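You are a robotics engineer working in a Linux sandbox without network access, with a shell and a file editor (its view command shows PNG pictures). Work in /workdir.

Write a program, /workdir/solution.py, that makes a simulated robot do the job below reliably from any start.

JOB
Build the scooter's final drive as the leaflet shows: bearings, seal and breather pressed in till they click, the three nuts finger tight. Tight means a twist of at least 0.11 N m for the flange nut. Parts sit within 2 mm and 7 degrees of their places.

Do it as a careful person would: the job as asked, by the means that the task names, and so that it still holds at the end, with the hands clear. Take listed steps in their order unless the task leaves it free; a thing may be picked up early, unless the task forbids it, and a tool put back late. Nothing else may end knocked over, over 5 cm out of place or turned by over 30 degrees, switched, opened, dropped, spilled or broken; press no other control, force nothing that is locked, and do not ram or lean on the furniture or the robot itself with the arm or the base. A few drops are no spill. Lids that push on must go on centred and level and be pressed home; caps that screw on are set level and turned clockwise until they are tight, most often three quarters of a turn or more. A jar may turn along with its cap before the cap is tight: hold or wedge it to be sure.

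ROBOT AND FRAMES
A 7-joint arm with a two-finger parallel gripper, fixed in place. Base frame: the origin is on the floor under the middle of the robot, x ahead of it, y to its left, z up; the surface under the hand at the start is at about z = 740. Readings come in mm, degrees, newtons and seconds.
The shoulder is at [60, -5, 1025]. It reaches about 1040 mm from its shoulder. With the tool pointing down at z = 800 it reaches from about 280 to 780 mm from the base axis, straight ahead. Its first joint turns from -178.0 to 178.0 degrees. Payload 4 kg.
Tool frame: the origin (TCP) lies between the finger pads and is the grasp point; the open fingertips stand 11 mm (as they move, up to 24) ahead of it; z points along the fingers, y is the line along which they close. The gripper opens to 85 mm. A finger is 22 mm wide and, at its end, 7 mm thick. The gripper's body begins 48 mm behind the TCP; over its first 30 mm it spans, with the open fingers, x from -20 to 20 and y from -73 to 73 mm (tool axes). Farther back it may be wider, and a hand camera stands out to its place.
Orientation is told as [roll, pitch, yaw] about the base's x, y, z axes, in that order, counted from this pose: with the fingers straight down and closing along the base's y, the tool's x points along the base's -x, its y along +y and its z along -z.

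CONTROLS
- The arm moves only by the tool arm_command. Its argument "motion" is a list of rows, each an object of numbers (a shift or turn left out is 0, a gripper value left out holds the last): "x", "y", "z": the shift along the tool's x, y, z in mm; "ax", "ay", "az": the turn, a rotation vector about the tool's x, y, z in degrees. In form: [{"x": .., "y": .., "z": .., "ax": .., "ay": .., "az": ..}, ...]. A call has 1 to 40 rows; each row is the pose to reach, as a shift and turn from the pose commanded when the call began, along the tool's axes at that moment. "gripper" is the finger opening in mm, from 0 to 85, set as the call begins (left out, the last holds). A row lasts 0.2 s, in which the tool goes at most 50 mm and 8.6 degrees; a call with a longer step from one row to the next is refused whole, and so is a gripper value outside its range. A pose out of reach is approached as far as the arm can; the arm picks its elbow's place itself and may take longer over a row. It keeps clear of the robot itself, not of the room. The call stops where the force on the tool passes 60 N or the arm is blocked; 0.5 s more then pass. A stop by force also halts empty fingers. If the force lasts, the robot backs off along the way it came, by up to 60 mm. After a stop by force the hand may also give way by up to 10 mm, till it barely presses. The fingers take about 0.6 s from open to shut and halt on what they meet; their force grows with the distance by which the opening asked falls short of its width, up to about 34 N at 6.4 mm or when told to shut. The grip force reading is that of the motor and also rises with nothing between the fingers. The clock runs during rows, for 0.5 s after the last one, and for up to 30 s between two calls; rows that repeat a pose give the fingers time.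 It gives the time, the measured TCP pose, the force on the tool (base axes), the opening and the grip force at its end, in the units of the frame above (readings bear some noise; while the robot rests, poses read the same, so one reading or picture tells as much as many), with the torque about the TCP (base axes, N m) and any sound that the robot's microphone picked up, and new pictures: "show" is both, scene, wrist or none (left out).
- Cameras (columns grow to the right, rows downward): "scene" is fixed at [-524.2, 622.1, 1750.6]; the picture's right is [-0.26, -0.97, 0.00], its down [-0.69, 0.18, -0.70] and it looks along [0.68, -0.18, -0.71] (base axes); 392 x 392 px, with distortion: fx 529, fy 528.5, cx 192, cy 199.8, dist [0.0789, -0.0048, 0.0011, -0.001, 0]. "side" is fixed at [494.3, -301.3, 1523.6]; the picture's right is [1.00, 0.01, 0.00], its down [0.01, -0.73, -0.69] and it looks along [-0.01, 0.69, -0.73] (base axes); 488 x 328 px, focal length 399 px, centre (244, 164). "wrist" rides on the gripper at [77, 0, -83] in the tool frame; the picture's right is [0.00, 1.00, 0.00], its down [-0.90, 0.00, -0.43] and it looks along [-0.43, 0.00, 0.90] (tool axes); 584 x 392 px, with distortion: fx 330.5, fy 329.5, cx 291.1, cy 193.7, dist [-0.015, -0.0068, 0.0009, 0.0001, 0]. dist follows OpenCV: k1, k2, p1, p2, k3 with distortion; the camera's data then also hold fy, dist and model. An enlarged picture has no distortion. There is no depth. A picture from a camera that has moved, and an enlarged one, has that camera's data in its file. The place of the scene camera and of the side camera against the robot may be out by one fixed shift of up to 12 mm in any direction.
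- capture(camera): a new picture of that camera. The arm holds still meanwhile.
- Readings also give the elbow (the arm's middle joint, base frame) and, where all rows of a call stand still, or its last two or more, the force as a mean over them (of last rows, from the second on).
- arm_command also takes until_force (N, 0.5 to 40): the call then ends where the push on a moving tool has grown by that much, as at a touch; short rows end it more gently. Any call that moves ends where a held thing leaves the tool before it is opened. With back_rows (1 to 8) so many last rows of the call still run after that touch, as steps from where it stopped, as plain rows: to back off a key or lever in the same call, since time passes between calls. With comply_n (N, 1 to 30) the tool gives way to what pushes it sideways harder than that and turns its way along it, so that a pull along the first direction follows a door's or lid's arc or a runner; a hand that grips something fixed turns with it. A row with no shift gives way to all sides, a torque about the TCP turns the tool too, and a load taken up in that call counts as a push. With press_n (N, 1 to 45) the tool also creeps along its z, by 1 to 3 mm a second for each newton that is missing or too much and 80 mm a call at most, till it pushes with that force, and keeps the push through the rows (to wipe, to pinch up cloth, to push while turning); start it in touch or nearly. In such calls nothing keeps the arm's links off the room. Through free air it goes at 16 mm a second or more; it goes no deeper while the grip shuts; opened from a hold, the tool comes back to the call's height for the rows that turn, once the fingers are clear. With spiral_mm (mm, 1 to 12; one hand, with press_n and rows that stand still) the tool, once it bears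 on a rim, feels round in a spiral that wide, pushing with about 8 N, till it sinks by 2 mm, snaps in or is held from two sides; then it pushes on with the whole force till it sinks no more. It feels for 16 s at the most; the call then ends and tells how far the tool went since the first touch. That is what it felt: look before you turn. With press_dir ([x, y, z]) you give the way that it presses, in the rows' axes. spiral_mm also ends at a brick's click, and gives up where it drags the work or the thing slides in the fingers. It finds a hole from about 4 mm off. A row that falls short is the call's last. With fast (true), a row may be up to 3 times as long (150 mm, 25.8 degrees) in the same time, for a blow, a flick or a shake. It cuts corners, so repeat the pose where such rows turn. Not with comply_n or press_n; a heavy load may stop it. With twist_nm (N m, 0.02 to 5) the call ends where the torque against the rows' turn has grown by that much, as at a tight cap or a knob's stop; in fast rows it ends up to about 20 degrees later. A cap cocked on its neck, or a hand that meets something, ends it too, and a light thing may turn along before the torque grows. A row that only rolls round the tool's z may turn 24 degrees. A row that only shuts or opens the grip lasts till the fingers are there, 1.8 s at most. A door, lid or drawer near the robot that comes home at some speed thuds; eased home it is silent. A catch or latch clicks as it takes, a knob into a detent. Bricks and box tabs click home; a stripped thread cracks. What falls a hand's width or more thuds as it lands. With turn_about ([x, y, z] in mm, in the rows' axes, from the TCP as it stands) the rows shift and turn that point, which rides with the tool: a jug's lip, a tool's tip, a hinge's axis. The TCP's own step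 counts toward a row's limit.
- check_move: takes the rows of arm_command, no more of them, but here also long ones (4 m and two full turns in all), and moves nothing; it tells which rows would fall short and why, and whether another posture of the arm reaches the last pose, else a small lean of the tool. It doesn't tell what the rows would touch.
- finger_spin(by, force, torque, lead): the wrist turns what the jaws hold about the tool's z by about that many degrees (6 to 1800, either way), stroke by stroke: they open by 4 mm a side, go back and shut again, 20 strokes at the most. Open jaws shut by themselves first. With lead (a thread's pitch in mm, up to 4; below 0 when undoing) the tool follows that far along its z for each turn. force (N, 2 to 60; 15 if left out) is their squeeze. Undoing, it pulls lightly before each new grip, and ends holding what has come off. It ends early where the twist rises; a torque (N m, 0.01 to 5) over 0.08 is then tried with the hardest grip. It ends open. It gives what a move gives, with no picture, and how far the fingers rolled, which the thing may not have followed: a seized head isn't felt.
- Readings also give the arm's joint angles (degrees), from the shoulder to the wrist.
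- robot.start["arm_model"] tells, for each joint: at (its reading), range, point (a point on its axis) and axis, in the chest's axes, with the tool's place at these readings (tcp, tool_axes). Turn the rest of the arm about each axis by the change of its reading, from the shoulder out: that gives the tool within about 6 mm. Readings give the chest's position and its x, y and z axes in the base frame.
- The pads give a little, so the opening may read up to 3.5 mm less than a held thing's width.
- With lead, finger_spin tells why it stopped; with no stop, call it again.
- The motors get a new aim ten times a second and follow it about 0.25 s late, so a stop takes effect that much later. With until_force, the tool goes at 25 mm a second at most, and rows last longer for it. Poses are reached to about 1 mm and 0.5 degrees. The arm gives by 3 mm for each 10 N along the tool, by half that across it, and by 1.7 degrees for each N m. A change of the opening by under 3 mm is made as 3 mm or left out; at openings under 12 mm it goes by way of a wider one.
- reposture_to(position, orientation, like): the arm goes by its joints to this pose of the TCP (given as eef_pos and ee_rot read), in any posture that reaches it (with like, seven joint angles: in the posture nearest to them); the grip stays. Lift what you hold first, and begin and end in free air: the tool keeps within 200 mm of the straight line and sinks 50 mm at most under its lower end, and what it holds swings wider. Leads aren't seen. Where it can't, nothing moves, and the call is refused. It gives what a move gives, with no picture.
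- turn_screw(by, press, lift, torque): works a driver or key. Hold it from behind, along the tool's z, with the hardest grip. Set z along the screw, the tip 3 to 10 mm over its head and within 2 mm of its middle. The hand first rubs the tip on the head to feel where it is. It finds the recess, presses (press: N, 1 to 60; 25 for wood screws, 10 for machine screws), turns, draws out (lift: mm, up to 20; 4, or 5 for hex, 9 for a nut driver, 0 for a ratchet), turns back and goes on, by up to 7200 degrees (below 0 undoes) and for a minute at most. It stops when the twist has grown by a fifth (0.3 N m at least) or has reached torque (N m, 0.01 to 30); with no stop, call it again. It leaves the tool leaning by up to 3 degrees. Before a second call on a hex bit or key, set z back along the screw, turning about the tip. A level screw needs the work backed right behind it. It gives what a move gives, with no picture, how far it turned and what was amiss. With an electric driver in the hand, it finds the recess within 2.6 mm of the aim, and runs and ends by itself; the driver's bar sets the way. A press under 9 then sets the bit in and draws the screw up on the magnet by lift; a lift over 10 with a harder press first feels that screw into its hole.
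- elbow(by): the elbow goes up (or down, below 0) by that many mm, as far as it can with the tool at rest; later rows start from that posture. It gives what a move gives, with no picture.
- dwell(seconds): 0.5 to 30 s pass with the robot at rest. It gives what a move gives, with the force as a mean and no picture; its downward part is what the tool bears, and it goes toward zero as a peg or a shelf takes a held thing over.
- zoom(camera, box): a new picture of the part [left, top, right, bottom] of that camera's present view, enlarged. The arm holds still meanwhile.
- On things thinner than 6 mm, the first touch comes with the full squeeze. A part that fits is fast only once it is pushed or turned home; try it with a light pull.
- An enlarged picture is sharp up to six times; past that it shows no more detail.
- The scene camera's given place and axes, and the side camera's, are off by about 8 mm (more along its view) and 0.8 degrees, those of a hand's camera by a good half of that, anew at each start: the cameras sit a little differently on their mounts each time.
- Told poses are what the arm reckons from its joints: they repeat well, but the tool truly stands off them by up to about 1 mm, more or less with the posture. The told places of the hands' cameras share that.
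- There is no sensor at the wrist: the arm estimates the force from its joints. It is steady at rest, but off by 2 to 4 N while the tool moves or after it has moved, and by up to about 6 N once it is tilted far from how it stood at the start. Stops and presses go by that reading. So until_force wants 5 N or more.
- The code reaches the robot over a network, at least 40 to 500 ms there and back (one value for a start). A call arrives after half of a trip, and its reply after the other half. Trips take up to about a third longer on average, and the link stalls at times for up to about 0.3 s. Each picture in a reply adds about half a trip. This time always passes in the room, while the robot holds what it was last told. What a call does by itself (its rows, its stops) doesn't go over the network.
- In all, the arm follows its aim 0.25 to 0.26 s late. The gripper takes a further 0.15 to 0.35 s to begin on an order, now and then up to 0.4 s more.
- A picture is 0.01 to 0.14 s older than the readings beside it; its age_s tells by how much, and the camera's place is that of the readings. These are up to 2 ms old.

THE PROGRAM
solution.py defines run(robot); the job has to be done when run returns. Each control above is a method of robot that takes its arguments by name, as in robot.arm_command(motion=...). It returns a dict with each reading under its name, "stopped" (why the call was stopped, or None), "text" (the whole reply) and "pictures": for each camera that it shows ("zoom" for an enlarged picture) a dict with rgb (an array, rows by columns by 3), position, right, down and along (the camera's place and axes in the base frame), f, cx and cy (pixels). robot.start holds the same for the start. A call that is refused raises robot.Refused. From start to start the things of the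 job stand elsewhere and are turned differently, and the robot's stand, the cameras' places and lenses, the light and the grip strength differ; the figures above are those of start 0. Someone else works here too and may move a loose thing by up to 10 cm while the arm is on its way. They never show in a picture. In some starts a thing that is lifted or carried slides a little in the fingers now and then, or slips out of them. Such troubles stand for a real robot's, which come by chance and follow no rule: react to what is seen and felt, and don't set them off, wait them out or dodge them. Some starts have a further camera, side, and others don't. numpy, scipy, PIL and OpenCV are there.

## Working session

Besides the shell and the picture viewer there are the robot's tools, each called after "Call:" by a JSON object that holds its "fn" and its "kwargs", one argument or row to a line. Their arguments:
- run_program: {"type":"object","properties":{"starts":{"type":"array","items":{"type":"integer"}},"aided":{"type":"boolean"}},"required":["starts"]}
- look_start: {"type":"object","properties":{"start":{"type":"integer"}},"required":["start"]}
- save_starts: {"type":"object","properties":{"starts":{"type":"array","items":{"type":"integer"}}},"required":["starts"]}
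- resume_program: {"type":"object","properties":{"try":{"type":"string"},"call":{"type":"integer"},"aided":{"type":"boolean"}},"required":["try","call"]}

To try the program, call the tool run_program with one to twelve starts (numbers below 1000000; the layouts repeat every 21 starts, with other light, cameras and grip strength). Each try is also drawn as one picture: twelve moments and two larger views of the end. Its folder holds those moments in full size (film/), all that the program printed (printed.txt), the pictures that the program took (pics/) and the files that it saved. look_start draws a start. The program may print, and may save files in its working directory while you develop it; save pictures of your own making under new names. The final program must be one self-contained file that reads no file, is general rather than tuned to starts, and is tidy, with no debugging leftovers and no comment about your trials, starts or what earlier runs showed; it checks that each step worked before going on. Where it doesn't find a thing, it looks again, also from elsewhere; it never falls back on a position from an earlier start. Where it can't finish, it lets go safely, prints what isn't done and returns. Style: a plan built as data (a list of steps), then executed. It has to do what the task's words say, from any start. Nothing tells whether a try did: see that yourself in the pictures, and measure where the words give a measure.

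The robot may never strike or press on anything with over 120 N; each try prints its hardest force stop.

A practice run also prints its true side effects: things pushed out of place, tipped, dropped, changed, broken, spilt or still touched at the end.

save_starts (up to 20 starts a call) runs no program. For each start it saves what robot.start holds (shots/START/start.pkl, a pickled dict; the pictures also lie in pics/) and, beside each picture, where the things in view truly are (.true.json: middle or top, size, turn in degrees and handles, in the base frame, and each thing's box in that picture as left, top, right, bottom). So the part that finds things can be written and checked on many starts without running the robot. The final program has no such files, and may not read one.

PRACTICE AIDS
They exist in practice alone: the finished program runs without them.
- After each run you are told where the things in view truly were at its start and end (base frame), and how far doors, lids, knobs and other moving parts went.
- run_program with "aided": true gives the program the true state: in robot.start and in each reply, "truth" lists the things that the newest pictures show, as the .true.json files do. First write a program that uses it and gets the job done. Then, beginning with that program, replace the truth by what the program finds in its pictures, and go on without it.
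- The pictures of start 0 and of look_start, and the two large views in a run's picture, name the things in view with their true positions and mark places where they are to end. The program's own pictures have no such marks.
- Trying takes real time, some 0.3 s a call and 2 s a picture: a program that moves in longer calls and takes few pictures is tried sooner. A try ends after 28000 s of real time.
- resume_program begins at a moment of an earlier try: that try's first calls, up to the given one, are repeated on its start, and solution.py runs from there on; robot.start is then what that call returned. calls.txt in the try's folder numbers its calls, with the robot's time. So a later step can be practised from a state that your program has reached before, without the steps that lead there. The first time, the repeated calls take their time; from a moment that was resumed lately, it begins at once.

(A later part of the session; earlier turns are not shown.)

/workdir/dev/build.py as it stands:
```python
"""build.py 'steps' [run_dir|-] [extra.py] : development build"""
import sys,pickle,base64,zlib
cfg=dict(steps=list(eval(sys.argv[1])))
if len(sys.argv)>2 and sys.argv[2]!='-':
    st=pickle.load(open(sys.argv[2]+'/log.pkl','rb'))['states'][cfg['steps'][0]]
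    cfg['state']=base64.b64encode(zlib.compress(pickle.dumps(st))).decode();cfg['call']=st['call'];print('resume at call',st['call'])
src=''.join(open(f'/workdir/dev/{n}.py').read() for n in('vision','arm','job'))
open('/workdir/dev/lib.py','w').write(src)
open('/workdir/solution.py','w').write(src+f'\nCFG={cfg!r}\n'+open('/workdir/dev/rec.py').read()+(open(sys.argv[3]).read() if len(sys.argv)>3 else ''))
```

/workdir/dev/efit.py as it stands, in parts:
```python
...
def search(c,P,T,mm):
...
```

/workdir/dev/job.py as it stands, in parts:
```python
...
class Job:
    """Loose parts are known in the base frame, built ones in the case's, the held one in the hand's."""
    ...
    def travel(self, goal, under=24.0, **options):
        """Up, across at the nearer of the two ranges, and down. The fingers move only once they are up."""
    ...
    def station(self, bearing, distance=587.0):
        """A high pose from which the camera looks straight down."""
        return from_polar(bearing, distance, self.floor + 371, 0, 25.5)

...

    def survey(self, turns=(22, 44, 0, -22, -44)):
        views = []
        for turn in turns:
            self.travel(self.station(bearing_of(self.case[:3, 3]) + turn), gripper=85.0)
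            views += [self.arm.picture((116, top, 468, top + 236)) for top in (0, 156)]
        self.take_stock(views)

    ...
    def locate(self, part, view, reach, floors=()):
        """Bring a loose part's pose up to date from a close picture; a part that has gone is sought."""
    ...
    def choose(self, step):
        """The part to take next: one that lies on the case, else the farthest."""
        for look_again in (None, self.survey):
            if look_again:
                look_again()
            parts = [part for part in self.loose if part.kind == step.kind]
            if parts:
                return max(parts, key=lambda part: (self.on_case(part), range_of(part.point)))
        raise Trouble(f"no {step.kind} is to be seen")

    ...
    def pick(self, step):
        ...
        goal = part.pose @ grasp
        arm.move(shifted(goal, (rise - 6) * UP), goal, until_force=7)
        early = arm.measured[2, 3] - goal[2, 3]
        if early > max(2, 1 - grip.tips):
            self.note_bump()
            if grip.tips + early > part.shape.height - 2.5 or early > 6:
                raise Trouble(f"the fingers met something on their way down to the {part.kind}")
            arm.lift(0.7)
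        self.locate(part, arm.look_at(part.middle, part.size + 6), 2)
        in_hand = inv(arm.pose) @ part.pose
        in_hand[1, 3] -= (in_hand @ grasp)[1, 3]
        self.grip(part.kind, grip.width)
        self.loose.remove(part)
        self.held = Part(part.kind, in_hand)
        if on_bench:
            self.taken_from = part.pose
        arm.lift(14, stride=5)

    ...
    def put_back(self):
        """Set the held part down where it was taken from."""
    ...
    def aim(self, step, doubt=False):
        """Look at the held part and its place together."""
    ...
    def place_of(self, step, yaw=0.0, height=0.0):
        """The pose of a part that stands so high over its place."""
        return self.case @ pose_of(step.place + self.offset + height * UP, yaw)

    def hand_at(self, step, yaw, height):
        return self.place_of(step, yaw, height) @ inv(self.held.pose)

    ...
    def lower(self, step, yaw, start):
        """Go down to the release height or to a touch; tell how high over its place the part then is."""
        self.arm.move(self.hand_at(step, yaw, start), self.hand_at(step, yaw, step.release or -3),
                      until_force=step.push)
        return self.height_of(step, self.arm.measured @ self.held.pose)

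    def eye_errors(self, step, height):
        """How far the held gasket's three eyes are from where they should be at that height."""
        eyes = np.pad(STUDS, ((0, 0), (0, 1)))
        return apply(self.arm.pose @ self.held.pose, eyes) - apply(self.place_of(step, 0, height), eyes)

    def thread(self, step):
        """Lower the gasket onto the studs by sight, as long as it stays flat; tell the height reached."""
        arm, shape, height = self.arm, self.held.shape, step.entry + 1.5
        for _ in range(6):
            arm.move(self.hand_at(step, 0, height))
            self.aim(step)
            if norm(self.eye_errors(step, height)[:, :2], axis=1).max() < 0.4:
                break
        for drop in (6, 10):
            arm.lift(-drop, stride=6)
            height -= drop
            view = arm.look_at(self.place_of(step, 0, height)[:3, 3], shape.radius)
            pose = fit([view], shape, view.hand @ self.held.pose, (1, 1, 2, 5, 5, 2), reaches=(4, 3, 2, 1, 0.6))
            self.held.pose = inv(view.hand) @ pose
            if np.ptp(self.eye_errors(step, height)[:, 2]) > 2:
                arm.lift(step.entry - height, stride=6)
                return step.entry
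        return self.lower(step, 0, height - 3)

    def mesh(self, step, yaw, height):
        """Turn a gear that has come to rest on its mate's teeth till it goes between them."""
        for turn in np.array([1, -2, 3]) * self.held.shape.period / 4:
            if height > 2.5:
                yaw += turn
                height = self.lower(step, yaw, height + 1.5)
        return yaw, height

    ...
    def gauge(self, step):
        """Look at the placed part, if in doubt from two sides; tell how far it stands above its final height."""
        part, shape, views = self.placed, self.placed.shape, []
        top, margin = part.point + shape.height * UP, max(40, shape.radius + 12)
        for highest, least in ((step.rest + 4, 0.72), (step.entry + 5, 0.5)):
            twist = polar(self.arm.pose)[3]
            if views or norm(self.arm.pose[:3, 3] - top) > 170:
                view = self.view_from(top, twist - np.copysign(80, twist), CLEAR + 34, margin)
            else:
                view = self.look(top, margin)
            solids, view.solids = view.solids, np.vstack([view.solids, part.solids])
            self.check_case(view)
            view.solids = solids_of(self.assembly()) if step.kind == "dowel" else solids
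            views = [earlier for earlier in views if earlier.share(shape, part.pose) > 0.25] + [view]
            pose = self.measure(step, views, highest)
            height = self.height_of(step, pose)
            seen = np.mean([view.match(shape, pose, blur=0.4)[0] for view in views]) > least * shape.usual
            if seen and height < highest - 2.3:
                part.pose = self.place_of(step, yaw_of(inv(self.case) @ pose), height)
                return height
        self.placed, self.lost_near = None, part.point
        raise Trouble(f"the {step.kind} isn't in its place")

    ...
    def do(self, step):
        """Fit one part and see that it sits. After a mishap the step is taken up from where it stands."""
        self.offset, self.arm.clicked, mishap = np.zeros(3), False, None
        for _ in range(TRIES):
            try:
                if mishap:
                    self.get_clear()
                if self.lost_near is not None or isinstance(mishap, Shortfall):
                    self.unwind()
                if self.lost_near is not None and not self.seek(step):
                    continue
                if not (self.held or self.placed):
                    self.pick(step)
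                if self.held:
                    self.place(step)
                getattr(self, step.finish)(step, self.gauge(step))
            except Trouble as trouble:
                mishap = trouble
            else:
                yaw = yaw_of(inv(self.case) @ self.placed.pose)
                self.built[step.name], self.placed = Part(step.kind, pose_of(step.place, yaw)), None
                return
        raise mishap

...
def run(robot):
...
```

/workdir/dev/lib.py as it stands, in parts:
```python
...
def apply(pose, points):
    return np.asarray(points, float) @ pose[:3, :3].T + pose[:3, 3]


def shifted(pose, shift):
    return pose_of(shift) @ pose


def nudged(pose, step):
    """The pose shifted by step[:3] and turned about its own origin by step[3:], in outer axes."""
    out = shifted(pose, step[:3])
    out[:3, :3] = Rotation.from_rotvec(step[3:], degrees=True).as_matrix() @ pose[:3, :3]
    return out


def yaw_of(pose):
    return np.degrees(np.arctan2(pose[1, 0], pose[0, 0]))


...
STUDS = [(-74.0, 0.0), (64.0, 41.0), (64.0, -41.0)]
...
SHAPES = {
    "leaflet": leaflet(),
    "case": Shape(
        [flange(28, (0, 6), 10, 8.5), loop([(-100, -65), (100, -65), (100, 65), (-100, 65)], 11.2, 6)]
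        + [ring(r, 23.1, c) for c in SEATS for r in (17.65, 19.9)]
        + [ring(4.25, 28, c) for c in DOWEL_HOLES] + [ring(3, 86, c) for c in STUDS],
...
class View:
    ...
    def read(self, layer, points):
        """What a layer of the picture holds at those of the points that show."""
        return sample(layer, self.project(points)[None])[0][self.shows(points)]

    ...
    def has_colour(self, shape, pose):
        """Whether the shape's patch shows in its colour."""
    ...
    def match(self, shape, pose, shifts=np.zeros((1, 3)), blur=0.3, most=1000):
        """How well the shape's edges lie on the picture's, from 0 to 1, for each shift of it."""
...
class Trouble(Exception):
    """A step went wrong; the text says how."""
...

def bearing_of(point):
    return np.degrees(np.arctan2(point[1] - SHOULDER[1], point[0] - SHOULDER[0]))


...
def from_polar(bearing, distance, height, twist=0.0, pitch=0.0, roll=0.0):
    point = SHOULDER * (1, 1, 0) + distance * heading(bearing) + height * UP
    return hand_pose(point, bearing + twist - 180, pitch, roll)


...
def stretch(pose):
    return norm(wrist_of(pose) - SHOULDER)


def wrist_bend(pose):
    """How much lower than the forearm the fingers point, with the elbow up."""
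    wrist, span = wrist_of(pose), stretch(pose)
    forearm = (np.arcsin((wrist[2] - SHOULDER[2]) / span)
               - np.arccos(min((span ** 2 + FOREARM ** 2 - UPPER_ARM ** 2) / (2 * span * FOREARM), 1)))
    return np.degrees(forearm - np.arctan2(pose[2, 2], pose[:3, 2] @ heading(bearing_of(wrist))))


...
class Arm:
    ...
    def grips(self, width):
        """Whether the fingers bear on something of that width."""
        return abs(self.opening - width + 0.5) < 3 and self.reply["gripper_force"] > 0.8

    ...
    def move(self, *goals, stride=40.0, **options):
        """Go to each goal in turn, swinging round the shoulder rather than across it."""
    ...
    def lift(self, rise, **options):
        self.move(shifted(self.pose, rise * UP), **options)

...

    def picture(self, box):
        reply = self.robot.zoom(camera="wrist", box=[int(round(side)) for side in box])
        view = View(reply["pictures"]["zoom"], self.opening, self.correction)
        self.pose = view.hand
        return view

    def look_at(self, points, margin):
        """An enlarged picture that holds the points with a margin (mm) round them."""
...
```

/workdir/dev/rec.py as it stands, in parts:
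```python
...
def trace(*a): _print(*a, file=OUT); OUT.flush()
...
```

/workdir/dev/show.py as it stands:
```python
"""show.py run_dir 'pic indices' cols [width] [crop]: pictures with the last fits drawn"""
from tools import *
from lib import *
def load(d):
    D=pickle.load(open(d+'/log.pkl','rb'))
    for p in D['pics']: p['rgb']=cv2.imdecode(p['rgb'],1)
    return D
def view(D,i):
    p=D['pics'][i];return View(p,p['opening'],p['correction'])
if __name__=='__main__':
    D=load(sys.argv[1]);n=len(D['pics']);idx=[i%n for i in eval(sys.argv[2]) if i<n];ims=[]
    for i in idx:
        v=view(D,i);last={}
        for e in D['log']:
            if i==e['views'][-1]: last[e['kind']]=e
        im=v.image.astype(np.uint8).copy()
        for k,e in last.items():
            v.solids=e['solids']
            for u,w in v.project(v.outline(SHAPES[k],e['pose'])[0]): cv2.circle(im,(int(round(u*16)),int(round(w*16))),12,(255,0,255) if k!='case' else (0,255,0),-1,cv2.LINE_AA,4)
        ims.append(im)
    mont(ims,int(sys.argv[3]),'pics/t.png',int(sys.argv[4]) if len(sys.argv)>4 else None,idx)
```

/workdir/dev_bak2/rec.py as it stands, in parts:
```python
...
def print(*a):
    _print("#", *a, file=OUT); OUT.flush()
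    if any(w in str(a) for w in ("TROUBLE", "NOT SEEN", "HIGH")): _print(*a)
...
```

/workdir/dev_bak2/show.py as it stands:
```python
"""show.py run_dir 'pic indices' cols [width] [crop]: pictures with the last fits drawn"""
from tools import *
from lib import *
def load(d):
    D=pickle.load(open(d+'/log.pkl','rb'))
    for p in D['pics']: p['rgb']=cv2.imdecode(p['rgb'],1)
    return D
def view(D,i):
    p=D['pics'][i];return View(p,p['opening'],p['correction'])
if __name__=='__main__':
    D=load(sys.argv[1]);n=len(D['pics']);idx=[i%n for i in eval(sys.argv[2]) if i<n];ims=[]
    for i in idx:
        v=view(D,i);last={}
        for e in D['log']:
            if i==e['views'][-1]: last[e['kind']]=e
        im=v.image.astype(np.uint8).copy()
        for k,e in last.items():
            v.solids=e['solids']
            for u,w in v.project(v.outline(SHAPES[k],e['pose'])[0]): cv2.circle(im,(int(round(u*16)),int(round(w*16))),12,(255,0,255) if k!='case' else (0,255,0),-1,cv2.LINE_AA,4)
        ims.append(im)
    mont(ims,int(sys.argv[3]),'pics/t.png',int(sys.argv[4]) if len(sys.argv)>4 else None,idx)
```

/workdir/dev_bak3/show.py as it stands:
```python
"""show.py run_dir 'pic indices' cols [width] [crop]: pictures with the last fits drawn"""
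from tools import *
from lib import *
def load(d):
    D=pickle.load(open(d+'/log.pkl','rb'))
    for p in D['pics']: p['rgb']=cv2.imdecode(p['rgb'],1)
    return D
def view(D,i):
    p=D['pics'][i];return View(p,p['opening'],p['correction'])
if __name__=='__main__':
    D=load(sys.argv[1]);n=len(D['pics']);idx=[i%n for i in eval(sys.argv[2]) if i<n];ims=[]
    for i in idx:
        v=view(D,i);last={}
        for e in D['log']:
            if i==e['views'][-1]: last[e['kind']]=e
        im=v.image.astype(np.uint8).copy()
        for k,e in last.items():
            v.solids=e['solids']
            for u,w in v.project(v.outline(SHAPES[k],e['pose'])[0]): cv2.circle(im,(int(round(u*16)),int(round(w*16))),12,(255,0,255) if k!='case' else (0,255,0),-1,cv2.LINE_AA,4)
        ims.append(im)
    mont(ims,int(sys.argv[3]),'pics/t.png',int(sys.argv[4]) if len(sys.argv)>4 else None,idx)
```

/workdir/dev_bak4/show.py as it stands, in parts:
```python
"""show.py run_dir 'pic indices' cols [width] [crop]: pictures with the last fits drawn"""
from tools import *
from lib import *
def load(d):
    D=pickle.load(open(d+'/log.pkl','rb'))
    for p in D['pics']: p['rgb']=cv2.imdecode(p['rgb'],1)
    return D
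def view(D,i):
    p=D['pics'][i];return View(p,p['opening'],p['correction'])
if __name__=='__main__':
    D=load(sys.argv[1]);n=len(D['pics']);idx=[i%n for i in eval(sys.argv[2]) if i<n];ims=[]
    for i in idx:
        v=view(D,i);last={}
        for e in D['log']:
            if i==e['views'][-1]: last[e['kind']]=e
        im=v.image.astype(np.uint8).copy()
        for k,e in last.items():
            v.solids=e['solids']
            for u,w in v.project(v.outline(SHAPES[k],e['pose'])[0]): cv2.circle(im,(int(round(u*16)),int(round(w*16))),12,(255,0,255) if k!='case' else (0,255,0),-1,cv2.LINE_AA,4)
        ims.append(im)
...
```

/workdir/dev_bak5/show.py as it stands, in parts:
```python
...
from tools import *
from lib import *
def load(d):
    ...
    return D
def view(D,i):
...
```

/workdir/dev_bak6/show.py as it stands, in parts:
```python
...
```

```bash
cd /workdir; for s in 51 48; do echo "== $s"; grep -E "# EYES|# THREAD|# OFFSET|TROUBLE|gripper|STOP" runs/025_start$s/trace.txt | sed -E 's/^([0-9]+) [0-9]+s arm [0-9]+ (\{[^}]*\}).* F (\[[^]]*\]) w/\1 \2 F\3 w/; s/# EYES//' | head -75 | cut -c1-120; done
```

```text
== 51
16 {'gripper': 85.0} F[1.0, 1.0, 0.3] w 85.2 0.1 e 1420  
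19 {'gripper': 85.0} F[0.0, -1.7, -2.5] w 85.2 0.0 e 1420  
22 {'gripper': 85.0} F[-2.0, -0.9, -2.4] w 85.2 0.1 e 1420  
25 {'gripper': 85.0} F[-2.5, 0.5, -1.1] w 85.2 0.0 e 1422  
28 {'gripper': 85.0} F[1.6, -1.5, -2.2] w 85.2 0.1 e 1420  
34 {'gripper': 25.0} F[-0.5, -0.4, -1.6] w 25.2 0.1 e 1319  
38 {'gripper': 15.1} F[-1.4, -2.1, -0.6] w 16.0 1.6 e 1307  
39 {'gripper': 25.0} F[-1.4, -2.2, -0.6] w 24.8 0.1 e 1307  
40 {'gripper': 14.95} F[-1.5, -2.3, -0.6] w 16.0 2.5 e 1307  
 59.5 [1.02 0.57 0.41] [0.9 1.1 0.7]
 59.5 [0.8  0.63 0.27] [-0.5 -0.9 -0.6]
 59.5 [0.5  0.42 0.14] [0.6 0.9 0.5]
 59.5 [0.26 0.4  0.53] [-1.3 -0.6 -0.1]
 59.5 [0.54 0.33 0.17] [-0.3 -0.5 -0.3]
 59.5 [0.15 0.13 0.18] [-0.2  0.2 -0.1]
 53.5 [0.68 0.35 0.45] [-0.2  0.6  0.1]
 43.5 [0.89 0.69 0.7 ] [-0.2  0.5  0. ]
# THREAD 0 30.5
 30.5 [1.19 1.22 1.24] [0.5 0.2 0.3]
 63 [0.63 0.46 0.5 ] [0.1 0.2 0.3]
 59.5 [0.52 0.73 0.79] [ 0.8 -0.2 -0.2]
 59.5 [0.28 1.01 0.85] [0.4 1.2 0.6]
 59.5 [0.49 0.66 0.7 ] [-1.  -0.9 -0.8]
 59.5 [1.08 1.12 0.94] [0.2 0.2 0.3]
 59.5 [0.66 0.47 0.43] [-0.2 -0.1  0.1]
 59.5 [0.46 0.65 0.73] [0.5 0.6 0.7]
 53.5 [0.41 0.38 0.52] [-0.3 -0.2 -0.1]
 43.5 [1.07 1.09 1.11] [-0.2 -0.3 -0.2]
# THREAD 1 30.1
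 30.1 [0.89 0.73 0.77] [0.2 1.6 0.9]
 63 [0.5  0.55 0.36] [-0.1 -0.  -0.3]
 59.5 [0.53 0.98 0.89] [-1.  -0.4  0. ]
 59.5 [0.26 0.97 1.  ] [0.5 0.7 0.3]
 59.5 [0.16 0.38 0.47] [ 0.4 -0.1  0.2]
 59.5 [0.14 0.37 0.43] [-0.2  0.1 -0.4]
 59.5 [0.28 1.16 1.04] [ 0.3 -0.3  0.1]
 59.5 [0.59 0.78 0.76] [-1.2 -0.6 -0.6]
 53.5 [0.27 0.46 0.49] [-0.4  0.2  0.3]
 43.5 [0.03 0.12 0.11] [-0.3  0.2  0.3]
# THREAD 2 29.8
 29.8 [0.72 0.65 0.66] [ 0.7 -0.2 -0.2]
 63 [0.21 0.17 0.21] [-0.1 -0.   0.2]
 59.5 [0.1  0.37 0.41] [-0.2  0.5  0.2]
 59.5 [0.42 0.63 0.41] [0.2 0.  0.4]
 59.5 [0.65 0.66 0.36] [ 0.7  0.1 -0.3]
 59.5 [0.82 1.29 0.91] [-0.6 -0.8 -0.4]
 59.5 [0.64 0.67 0.42] [0.2 0.7 0.5]
 59.5 [0.54 0.61 0.37] [0.1 0.6 0.4]
 53.5 [0.17 0.39 0.3 ] [0.1 0.4 0.3]
 43.5 [0.65 0.84 0.9 ] [0.1 0.3 0.3]
# THREAD 3 29.9
 29.9 [0.67 0.88 0.52] [0.9 0.3 0.3]
 63 [0.27 0.26 0.26] [ 0.8 -0.1 -0. ]
 59.5 [0.21 0.23 0.26] [-0.6 -0.6 -0.2]
 53.5 [0.69 0.49 0.43] [-0.2  0.2  0.4]
 43.5 [0.3  0.19 0.02] [-0.2  0.4  0.6]
# THREAD 4 30.3
 30.3 [0.28 0.3  0.16] [0.1 2.  0.7]
 63 [0.97 0.29 0.36] [0.2 0.  0.1]
 59.5 [0.85 0.27 0.55] [-0.4 -0.4 -0.3]
 59.5 [0.77 0.76 0.47] [-0.3 -0.3 -0.1]
 59.5 [0.8  0.75 0.45] [0.9 0.1 0.2]
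 59.5 [0.78 0.75 0.47] [0.9 0.  0.1]
 59.5 [1.17 0.84 0.42] [-0.8 -0.1 -0.4]
 59.5 [0.76 0.27 0.2 ] [0.2 0.7 0.5]
 53.5 [0.65 0.49 0.13] [0.2 0.2 0.3]
 43.5 [0.23 0.67 0.75] [0.5 1.  1. ]
# THREAD 5 29.1
 29.1 [0.63 1.13 1.19] [0.4 0.2 0.7]
 63 [0.21 0.74 0.62] [ 0.4 -0.1 -0.4]
# OFFSET
 59.5 [0.17 0.56 0.47] [-0.3  0.3  0.3]
 59.5 [0.37 1.06 1.06] [0.8 0.4 0.1]
 59.5 [0.06 0.48 0.47] [-1.2 -1.2 -0.6]
 59.5 [0.07 0.36 0.32] [0.1 0.9 0.8]
== 48
16 {'gripper': 85.0} F[-0.3, 0.9, -1.8] w 85.2 0.0 e 1419  
19 {'gripper': 85.0} F[-0.7, -0.7, -1.1] w 85.2 0.0 e 1419  
22 {'gripper': 85.0} F[-1.5, 1.9, -0.2] w 85.2 0.0 e 1421  
25 {'gripper': 85.0} F[-1.6, 2.3, -1.2] w 85.2 0.2 e 1421  
28 {'gripper': 85.0} F[-0.1, 2.8, 1.0] w 85.2 0.0 e 1421  
34 {'gripper': 25.0} F[-2.1, -1.9, 1.0] w 25.6 0.1 e 1351  
38 {'gripper': 15.1} F[0.0, 1.1, 1.2] w 16.0 1.5 e 1341  
39 {'gripper': 25.0} F[0.2, 1.1, 1.0] w 24.8 0.0 e 1341  
40 {'gripper': 14.95} F[0.0, 1.2, 1.1] w 16.0 3.3 e 1341  
 59.5 [0.54 0.54 0.55] [-0.1 -0.1  0.1]
 59.5 [0.63 0.78 0.82] [ 0.6  0.5 -0. ]
 59.5 [0.5  0.52 0.53] [-0.1 -0.1  0. ]
 59.5 [0.53 0.58 0.61] [-0.   0.   0.1]
 59.5 [0.84 0.92 0.95] [-0.1 -0.   0.1]
 59.5 [0.53 0.56 0.58] [-0.3 -0.3 -0.2]
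 53.5 [0.5 0.5 0.5] [-0.3  0.2  0.1]
 43.5 [0.66 0.61 0.64] [-0.9 -0.6 -0.8]
# THREAD 0 31.2
 31.2 [0.89 0.99 0.96] [-0.3 -0.  -0.2]
 63 [0.25 0.11 0.07] [-0.2 -0.  -0.2]
 59.5 [0.56 0.63 0.82] [ 0.7 -0.4 -0.3]
 59.5 [0.29 0.36 0.46] [-0.2 -0.  -0.1]
 59.5 [0.28 0.37 0.48] [-0.2 -0.  -0.1]
 59.5 [0.67 0.71 0.62] [-0.1  0.  -0.1]
 59.5 [0.32 0.36 0.44] [-0.1  0.  -0. ]
 59.5 [0.08 0.85 0.81] [0.  0.1 0.5]
 53.5 [0.34 0.84 0.79] [0.4 1.5 1.4]
 43.5 [0.1  0.72 0.7 ] [0.3 1.3 1.1]
# THREAD 1 30.3
 30.3 [0.35 0.14 0.13] [0.2 0.2 0.2]
 63 [0.39 0.94 0.88] [-0.3 -0.3 -0.3]
 59.5 [0.49 1.14 0.91] [0.2 0.3 0.3]
 59.5 [0.97 1.26 1.01] [-0.5 -0.5 -0.5]
 59.5 [0.99 0.92 0.42] [0.7 0.8 0.8]
 59.5 [0.25 0.32 0.46] [-0.9 -0.8 -0.8]
 59.5 [0.93 0.97 0.7 ] [0.5 0.5 0.5]
 59.5 [0.85 0.84 0.4 ] [0.3 0.3 0.4]
 53.5 [0.64 1.11 0.78] [-0.5 -0.3 -0.3]
 43.5 [0.75 1.05 0.71] [-0.2 -0.2 -0.2]
# THREAD 2 30.3
 30.3 [0.53 0.1  0.25] [-0.1 -0.1 -0. ]
 63 [0.73 0.42 0.28] [0.2 0.3 0.4]
 59.5 [0.45 0.37 0.34] [ 0.8 -0.  -0.2]
 59.5 [0.39 0.43 0.6 ] [-0.1 -0.   0.1]
 59.5 [1.04 1.05 0.83] [0.3 0.4 0.5]
 59.5 [0.18 0.35 0.44] [-0.9 -0.8 -0.7]
 59.5 [0.2  0.58 0.48] [0.5 0.5 0.2]
 59.5 [0.22 0.59 0.48] [0.5 0.5 0.2]
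 53.5 [0.18 0.48 0.51] [0.5 0.5 0.3]
 43.5 [0.46 0.49 0.24] [-0.   0.  -0.3]
# THREAD 3 30.4
 30.4 [0.21 0.73 0.63] [-0.2 -0.2  0.3]
 63 [0.37 0.76 0.85] [ 0.   0.  -0.1]
 59.5 [0.18 0.46 0.56] [0.3 0.3 0.2]
 59.5 [0.56 0.41 0.73] [0.4 0.4 0.3]
 59.5 [1.19 0.71 0.86] [-1.3 -1.3 -0.7]
 59.5 [0.84 0.8  0.38] [0.3 0.3 0.2]
 59.5 [0.9  0.93 0.61] [0.3 0.3 0.2]
 59.5 [0.27 0.4  0.56] [ 0.1  0.1 -0. ]
 53.5 [0.14 0.68 0.74] [-0.  -0.1 -0.1]
 43.5 [0.43 1.04 1.11] [-0.1 -0.2 -0.4]
# THREAD 4 30.9
 30.9 [0.59 0.82 0.95] [-0.2  0.2 -0.1]
 63 [0.22 0.5  0.47] [ 0.1 -0.9 -0.4]
 59.5 [0.59 0.49 0.47] [0.3 0.6 0.2]
 59.5 [0.64 0.11 0.43] [-0.5 -0.2 -0.1]
 59.5 [0.48 0.14 0.41] [-0.4 -0.1  0. ]
 59.5 [0.27 0.64 0.79] [-0.5 -0.2 -0.1]
 59.5 [0.62 1.03 0.99] [ 0.5 -0.3 -0.5]
 59.5 [0.21 0.16 0.08] [-0.4 -0.3 -0.1]
 53.5 [0.88 0.75 0.74] [-0.   0.2  0.3]
 43.5 [0.9  0.91 0.91] [0.1 0.3 0.5]
# THREAD 5 30.4
 30.4 [0.51 0.54 0.54] [-0.   0.2  0.4]
 63 [0.63 0.64 0.73] [0.7 1.  0.6]
```

```bash
cd /workdir; for s in 51 48 49 47; do echo "== $s"; awk '/# OFFSET/{f=1} f' runs/025_start$s/trace.txt | grep -E "# EYES|# THREAD|# OFFSET|TROUBLE|gripper|STOP|gauge" | sed -E 's/^([0-9]+) [0-9]+s arm [0-9]+ (\{[^}]*\}).* F (\[[^]]*\]) w/\1 \2 F\3 w/; s/# EYES//' | head -26 | cut -c1-120| grep -v "^ 59.5"; done; awk '/# OFFSET/{f=1} f' runs/025_start51/trace.txt | grep -B22 -m1 TROUBLE | cut -c1-150; grep -h "# THREAD" runs/025*/trace.txt | tr '\n' ' '
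```

```text
== 51
# OFFSET
 53.5 [0.46 0.59 0.38] [4.  3.6 1. ]
# THREAD 6 58
 63 [0.23 0.52 0.52] [1.5 0.5 0.4]
 53.5 [2.2  0.99 0.38] [-4.7  1.7 -3.2]
# THREAD 7 58
 53.5 [0.81 0.85 0.41] [-4.7 11.4  1.5]
# THREAD 0 58
 63 [1.11 0.58 0.81] [-0.   0.9  0.7]
== 48
# OFFSET
 53.5 [0.79 0.7  0.61] [0.1 4.3 0.9]
# THREAD 6 58
 63 [0.5  0.77 0.48] [ 1.  -0.5 -0.9]
 53.5 [0.39 0.38 0.26] [ 0.2 -0.5 -0.4]
 43.5 [0.19 0.45 0.35] [ 0.2 -0.7 -0.7]
# THREAD 7 30.2
218 {'gripper': 22.0} F[-0.9, -0.7, 0.8] w 21.6 0.1 e 1327  
# gauge (np.float64(-0.1), False) 
== 49
# OFFSET
 53.5 [0.18 0.18 0.18] [1.7 2.4 0.7]
 43.5 [0.29 0.29 0.26] [1.8 2.9 0.5]
# THREAD 6 58
 63 [0.73 0.7  0.33] [-0.4 -0.2 -0.6]
 53.5 [0.34 0.67 0.48] [0.2 0.  0.1]
 43.5 [0.5  0.41 0.13] [ 0.4 -0.   0. ]
# THREAD 7 29.8
189 {'gripper': 22.0} F[0.4, -0.4, 2.6] w 21.6 0.1 e 1289  
# gauge (np.float64(0.3), False) 
== 47
# OFFSET
 53.5 [0.54 0.63 0.59] [1.5 1.7 0.6]
 43.5 [1.32 0.62 0.29] [ 9.2  4.8 -1.5]
# THREAD 6 58
 63 [0.61 0.45 0.48] [ 0.8 -0.1 -0.1]
 53.5 [0.11 0.22 0.26] [-0.5  0.1  0.5]
 43.5 [0.49 0.54 0.5 ] [-0.4  0.4  0.7]
# THREAD 7 30.3
191 {'gripper': 22.0} F[0.2, -0.3, 0.8] w 22.4 0.0 e 1323  
# gauge (np.float64(0.1), False) 
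260 zoom pic 121
   fit gasket [121] [526.83 435.38 833.29] d [-0.09 -0.04  0.27] yaw -38.3 tilt 0.4 q 0.93
   fit gasket [121] [526.83 435.38 833.29] d [-0.09 -0.04  0.27] yaw -38.3 tilt 0.4 q 0.93
   fit case [121] [526.88 435.28 741.19] d [-0.09 -0.07 -0.  ] yaw -38.3 tilt 0.0 q 0.90
# EYES 63 [0.09 0.15 0.11] [1.5 0.8 0.6]
261 596s arm 2 {} t 317.8 [513.7, 396.9, 844.6] [-19.0, 9.5, -46.1] F [-0.6, -1.0, -0.7] w 15.6 1.6 e 1162  
262 zoom pic 122
   fit gasket [122] [526.75 435.18 828.68] d [-0.   -0.01  0.04] yaw -38.3 tilt 0.1 q 0.92
   fit gasket [122] [526.75 435.18 828.68] d [-0.   -0.01  0.04] yaw -38.3 tilt 0.1 q 0.92
   fit case [122] [526.9  435.   741.19] d [ 0.02 -0.28  0.  ] yaw -38.3 tilt 0.0 q 0.89
# EYES 59.5 [0.23 0.28 0.22] [ 0.  -0.1  0. ]
263 599s arm 2 {} t 319.6 [514.1, 397.1, 838.1] [-19.0, 9.5, -46.1] F [-1.7, -2.5, 0.5] w 15.6 1.8 e 1160  
264 zoom pic 123
   fit gasket [123] [527.14 435.65 822.18] d [0.07 0.01 0.  ] yaw -38.2 tilt 0.8 q 0.91
# EYES 53.5 [0.58 0.8  0.77] [ 0.2 -1.5 -0.8]
265 602s arm 3 {} t 321.2 [513.9, 397.1, 828.2] [-19.0, 9.5, -46.2] F [-1.7, -1.2, 1.6] w 15.1 1.3 e 1157  
266 zoom pic 124
   fit gasket [124] [526.78 435.76 813.99] d [-0.02 -0.04  1.91] yaw -37.9 tilt 2.8 q 0.89
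# EYES 43.5 [0.53 1.27 1.  ] [-0.8  4.7  1.5]
267 605s arm 4 {} t 323.1 [514.1, 397.0, 843.8] [-18.9, 9.5, -46.1] F [-1.8, -2.5, -1.5] w 15.1 1.4 e 1162  
# THREAD 3 58
268 606s arm 2 {} t 324.2 [514.2, 397.0, 851.6] [-18.9, 9.5, -46.1] F [-1.1, -1.2, -2.8] w 15.1 0.6 e 1164  
# TROUBLE the part slipped out of the fingers
# THREAD 0 30.5 # THREAD 1 30.4 # THREAD 2 30.3 # THREAD 3 30.0 # THREAD 4 30.3 # THREAD 5 30.3 # THREAD 6 58 # THREAD 7 30.3 # THREAD 0 31.2 # THREAD 1 30.3 # THREAD 2 30.3 # THREAD 3 30.4 # THREAD 4 30.9 # THREAD 5 30.4 # THREAD 6 58 # THREAD 7 30.2 # THREAD 0 29.8 # THREAD 1 30.1 # THREAD 2 30.4 # THREAD 3 30.4 # THREAD 4 29.6 # THREAD 5 30.4 # THREAD 6 58 # THREAD 7 29.8 # THREAD 0 30.5 # THREAD 1 30.1 # THREAD 2 29.8 # THREAD 3 29.9 # THREAD 4 30.3 # THREAD 5 29.1 # THREAD 6 58 # THREAD 7 58 # THREAD 0 58 # THREAD 1 58 # THREAD 2 30.4 # THREAD 3 58 
```

```bash
cd /workdir; cat > dev/t34.py <<'EOF'
from show import *
import re
eyes=np.pad(STUDS,((0,0),(0,1)));R={}
for s in (51,48,49,47):
    d=f'runs/025_start{s}';D=pickle.load(open(d+'/log.pkl','rb'))
    for p in D['pics']: p['rgb']=np.zeros((4,4,3))
    seq=[];pic=None
    for l in open(d+'/trace.txt'):
        if 'OFFSET' in l: break
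        m=re.search(r'zoom pic (\d+)',l)
        if m: pic=int(m[1])
        m=re.match(r'# EYES ([\d.]+)',l)
        if m: seq.append((pic,float(m[1])))
    G={};C={}
    for e in D['log']:
        (G if e['kind']=='gasket' else C)[e['views'][-1]]=e['pose']
    case=np.mean([C[i] for i,h in seq if i in C],0)
    print(s,'case sd',np.std([C[i][:2,3] for i,h in seq if i in C],0).round(2),np.std([yaw_of(C[i]) for i,h in seq if i in C]).round(2))
    E=lambda P:(apply(P,eyes)-apply(case,eyes))[:,:2]
    for (i,h),(j,k) in zip(seq,seq[1:]):
        Hi,Hj=view(D,i).hand,view(D,j).hand
        moved=E(Hj@inv(Hi)@G[i])-E(G[i]);key=(h if h>40 else 30,k if k>40 else 30)
        R.setdefault(key,[]).append((E(G[i]),moved,E(G[j])))
for key,v in R.items():
    a,m,b=(np.array(x) for x in zip(*v))
    print(key,len(v),'before %.2f moved %.2f after %.2f (max eye mean %.2f, worst %.2f)'%(*(np.sqrt((x**2).sum(2).mean()) for x in (a,m,b)),norm(b,axis=2).max(1).mean(),norm(b,axis=2).max()),'slope moved/before %.2f'%((a*m).sum()/(a*a).sum()),'in-hand change %.2f'%np.sqrt(((b-a-m)**2).sum(2).mean()))
EOF
python3 dev/t34.py
```

```text
51 case sd [0.12 0.09] 0.03
48 case sd [0.13 0.12] 0.03
49 case sd [0.11 0.12] 0.02
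47 case sd [0.12 0.11] 0.02
(59.5, 59.5) 85 before 0.66 moved 1.08 after 0.64 (max eye mean 0.69, worst 1.24) slope moved/before -1.40 in-hand change 0.03
(59.5, 53.5) 24 before 0.48 moved 0.42 after 0.52 (max eye mean 0.57, worst 1.14) slope moved/before -0.29 in-hand change 0.06
(53.5, 43.5) 24 before 0.52 moved 0.43 after 0.58 (max eye mean 0.59, worst 1.15) slope moved/before -0.21 in-hand change 0.05
(43.5, 30) 24 before 0.58 moved 1.09 after 0.70 (max eye mean 0.70, worst 1.36) slope moved/before -1.51 in-hand change 0.11
(30, 63.0) 24 before 0.70 moved 0.93 after 0.51 (max eye mean 0.54, worst 1.01) slope moved/before -1.13 in-hand change 0.14
(63.0, 59.5) 20 before 0.47 moved 0.84 after 0.58 (max eye mean 0.65, worst 1.05) slope moved/before -1.32 in-hand change 0.03
```

```bash
cd /workdir; python3 - <<'EOF'
p='dev/vision.py';s=open(p).read()
s=s.replace('''def yaw_of(pose):''','''def halfway(first, second):
    turn = Rotation.from_matrix(second[:3, :3] @ first[:3, :3].T).as_rotvec(degrees=True)
    return nudged(first, np.append(second[:3, 3] - first[:3, 3], turn) / 2)


def yaw_of(pose):''')
open(p,'w').write(s)
p='dev/arm.py';s=open(p).read()
s=s.replace('''    def picture(self, box):
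''','''    def picture(self, box):
        """An enlarged picture. The arm stops a little off its command, anew each time, so only half is corrected."""
''').replace("        self.pose = view.hand\n","        self.pose = halfway(self.pose, view.hand)\n")
s=s.replace('self.reply["gripper_force"] > 0.8','self.reply["gripper_force"] > 0.5')
s=s.replace('''def bearing_of(point):''','''class Lost(Trouble):
    """A part is not to be seen from anywhere."""


def bearing_of(point):''')
open(p,'w').write(s)
p='dev/job.py';s=open(p).read()
s=s.replace('''        self.locate(part, arm.look_at(part.middle, part.size + 6), 2)
        in_hand = inv(arm.pose) @ part.pose
''','''        third = arm.look_at(part.middle, part.size + 6)
        self.locate(part, third, 2)
        in_hand = inv(third.hand) @ part.pose
''')
a=s.index('    def eye_errors(');b=s.index('    def mesh(')
s=s[:a]+'''    def thread(self, step):
        """Lower the gasket onto the studs in stages, as long as no eye catches; tell the height reached."""
        arm, shape = self.arm, self.held.shape
        arm.move(self.hand_at(step, 0, step.entry + 2))
        self.aim(step)
        for height in (step.entry - 4, step.entry - 14):
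            arm.move(self.hand_at(step, 0, height), stride=6)
            view = arm.look_at(self.place_of(step, 0, height)[:3, 3], shape.radius)
            pose = fit([view], shape, view.hand @ self.held.pose, (1, 1, 2, 5, 5, 2), reaches=(4, 3, 2, 1, 0.6))
            self.held.pose = inv(view.hand) @ pose
            if np.ptp(STUDS @ pose[2, :2]) > 2.2:
                arm.lift(step.entry + 3 - height, stride=6)
                self.put_back()
                raise Trouble("the gasket catches on a stud")
        return self.lower(step, 0, height - 3)

'''+s[b:]
s=s.replace('''        for look_again in (None, self.survey):
            if look_again:
                look_again()
''','''        for distance in (None, 587, 470, 690):
            if distance:
                self.survey(distance)
''').replace('raise Trouble(f"no {step.kind} is to be seen")','raise Lost(f"no {step.kind} is to be seen")')
s=s.replace('''    def survey(self, turns=(22, 44, 0, -22, -44)):
        views = []
        for turn in turns:
            self.travel(self.station(bearing_of(self.case[:3, 3]) + turn), gripper=85.0)
''','''    def survey(self, distance=587.0):
        views = []
        for turn in (22, 44, 0, -22, -44):
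            self.travel(self.station(bearing_of(self.case[:3, 3]) + turn, distance), gripper=85.0)
''')
s=s.replace('''            except Trouble as trouble:
                mishap = trouble
''','''            except Lost:
                raise
            except Trouble as trouble:
                mishap = trouble
''')
s=s.replace('''            if seen and height < highest - 2.3:
''','''            if step.kind == "gasket":
                seen = seen and view.has_colour(shape, pose)
            if seen and height < highest - 2.3:
''')
open(p,'w').write(s)
EOF
cat > dev/x5.py <<'EOF'

# ---- gasket threading statistics: thread, take off again, repeat
_thread = Job.thread; JOB = []
_fit2 = fit
def fit(views, shape, pose, spread, *a, **k):
    out = _fit2(views, shape, pose, spread, *a, **k)
    if shape is SHAPES["gasket"] and JOB:
        eyes = np.pad(STUDS, ((0, 0), (0, 1))); e = apply(out, eyes) - apply(JOB[0].case, eyes)
        trace("# EYES", round(e[:, 2].mean() - 28), np.round(norm(e[:, :2], axis=1), 2), np.round(e[:, 2] - e[:, 2].mean(), 1))
    return out
def thread(s, step):
    rng = np.random.default_rng(1); JOB[:] = [s]
    for k in range(6):
        h = _thread(s, step); trace("# THREAD", k, round(h, 1))
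        if k == 5: return h
        s.arm.lift(step.entry + 8 - h, stride=8)
        s.arm.move(shifted(s.arm.pose, (*rng.normal(0, 8, 2), 15)))
        s.aim(step); s.arm.move(s.hand_at(step, 0, step.entry + 5), stride=20); s.aim(step)
Job.thread = thread
EOF
python3 - <<'EOF'
import sys;sys.path.insert(0,'/workdir/dev')
import subprocess;subprocess.run('python3 dev/build.py "[12]" - dev/x5.py; python3 dev/lint.py dev/lib.py',shell=True)
from lib import *
for d in (470,587,690):
    P=from_polar(30,d,741+371,0,25.5);print(d,stretch(P),wrist_bend(P))
from show import *
for s,idx in ((51,(100,101)),):
    D=load(f'runs/024_start{s}')
for s in (51,45,47,49,52):
    D=load(f'runs/024_start{s}');E=[e for e in D['log'] if e['kind']=='gasket'][-1];v=view(D,E['views'][-1]);v.solids=E['solids'];print(s,v.has_colour(SHAPES['gasket'],E['pose']))
EOF
```

```text
undefined set()
unused ['run']
Lathed {'radius', 'solids'}
long lines [] lines 1924
470 498.55015338965495 55.226335499457406
587 583.7726452045081 59.49106029869228
690 666.8220842736133 69.22445291920629
51 False
45 True
47 True
49 True
52 True
```

```bash
cd /workdir; ls; wc -l dev/*.py solution.py; cat dev/x5.py
```

```text
dev
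dev_bak1
dev_bak2
dev_bak3
dev_bak4
dev_bak5
dev_bak6
pics
runs
shots
solution.py
start0
   208 dev/arm.py
    24 dev/ba0.py
    23 dev/ba1.py
    24 dev/ba2.py
    18 dev/ba3.py
    57 dev/base.py
     9 dev/build.py
    19 dev/dist.py
    89 dev/efit.py
    15 dev/ev.py
    32 dev/exp1.py
    50 dev/exp2.py
    39 dev/exp3.py
    11 dev/gal.py
    27 dev/geo.py
   897 dev/job.py
  1924 dev/lib.py
    11 dev/lint.py
    51 dev/m2.py
    15 dev/mont.py
     2 dev/noscrew.py
    94 dev/rec.py
    25 dev/rs.py
    21 dev/show.py
    30 dev/side.py
    12 dev/t1.py
    13 dev/t10.py
    23 dev/t11.py
    35 dev/t12.py
    29 dev/t13.py
    27 dev/t14.py
     8 dev/t15.py
    15 dev/t16.py
    37 dev/t17.py
    15 dev/t18.py
    23 dev/t19.py
    23 dev/t2.py
    10 dev/t20.py
    18 dev/t21.py
     9 dev/t22.py
    18 dev/t23.py
    23 dev/t24.py
    28 dev/t25.py
    25 dev/t26.py
    14 dev/t27.py
    23 dev/t28.py
    26 dev/t29.py
     8 dev/t3.py
    18 dev/t30.py
    10 dev/t31.py
    15 dev/t32.py
    11 dev/t33.py
    26 dev/t34.py
    25 dev/t4.py
    11 dev/t5.py
    11 dev/t6.py
    27 dev/t7.py
    16 dev/t8.py
    25 dev/t9.py
    18 dev/tools.py
   819 dev/vision.py
     7 dev/x1.py
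    19 dev/x2.py
    23 dev/x3.py
    27 dev/x4.py
    19 dev/x5.py
    19 dev/z1.py
  2039 solution.py
  7362 total

# ---- gasket threading statistics: thread, take off again, repeat
_thread = Job.thread; JOB = []
_fit2 = fit
def fit(views, shape, pose, spread, *a, **k):
    out = _fit2(views, shape, pose, spread, *a, **k)
    if shape is SHAPES["gasket"] and JOB:
        eyes = np.pad(STUDS, ((0, 0), (0, 1))); e = apply(out, eyes) - apply(JOB[0].case, eyes)
        trace("# EYES", round(e[:, 2].mean() - 28), np.round(norm(e[:, :2], axis=1), 2), np.round(e[:, 2] - e[:, 2].mean(), 1))
    return out
def thread(s, step):
    rng = np.random.default_rng(1); JOB[:] = [s]
    for k in range(6):
        h = _thread(s, step); trace("# THREAD", k, round(h, 1))
        if k == 5: return h
        s.arm.lift(step.entry + 8 - h, stride=8)
        s.arm.move(shifted(s.arm.pose, (*rng.normal(0, 8, 2), 15)))
        s.aim(step); s.arm.move(s.hand_at(step, 0, step.entry + 5), stride=20); s.aim(step)
Job.thread = thread
```

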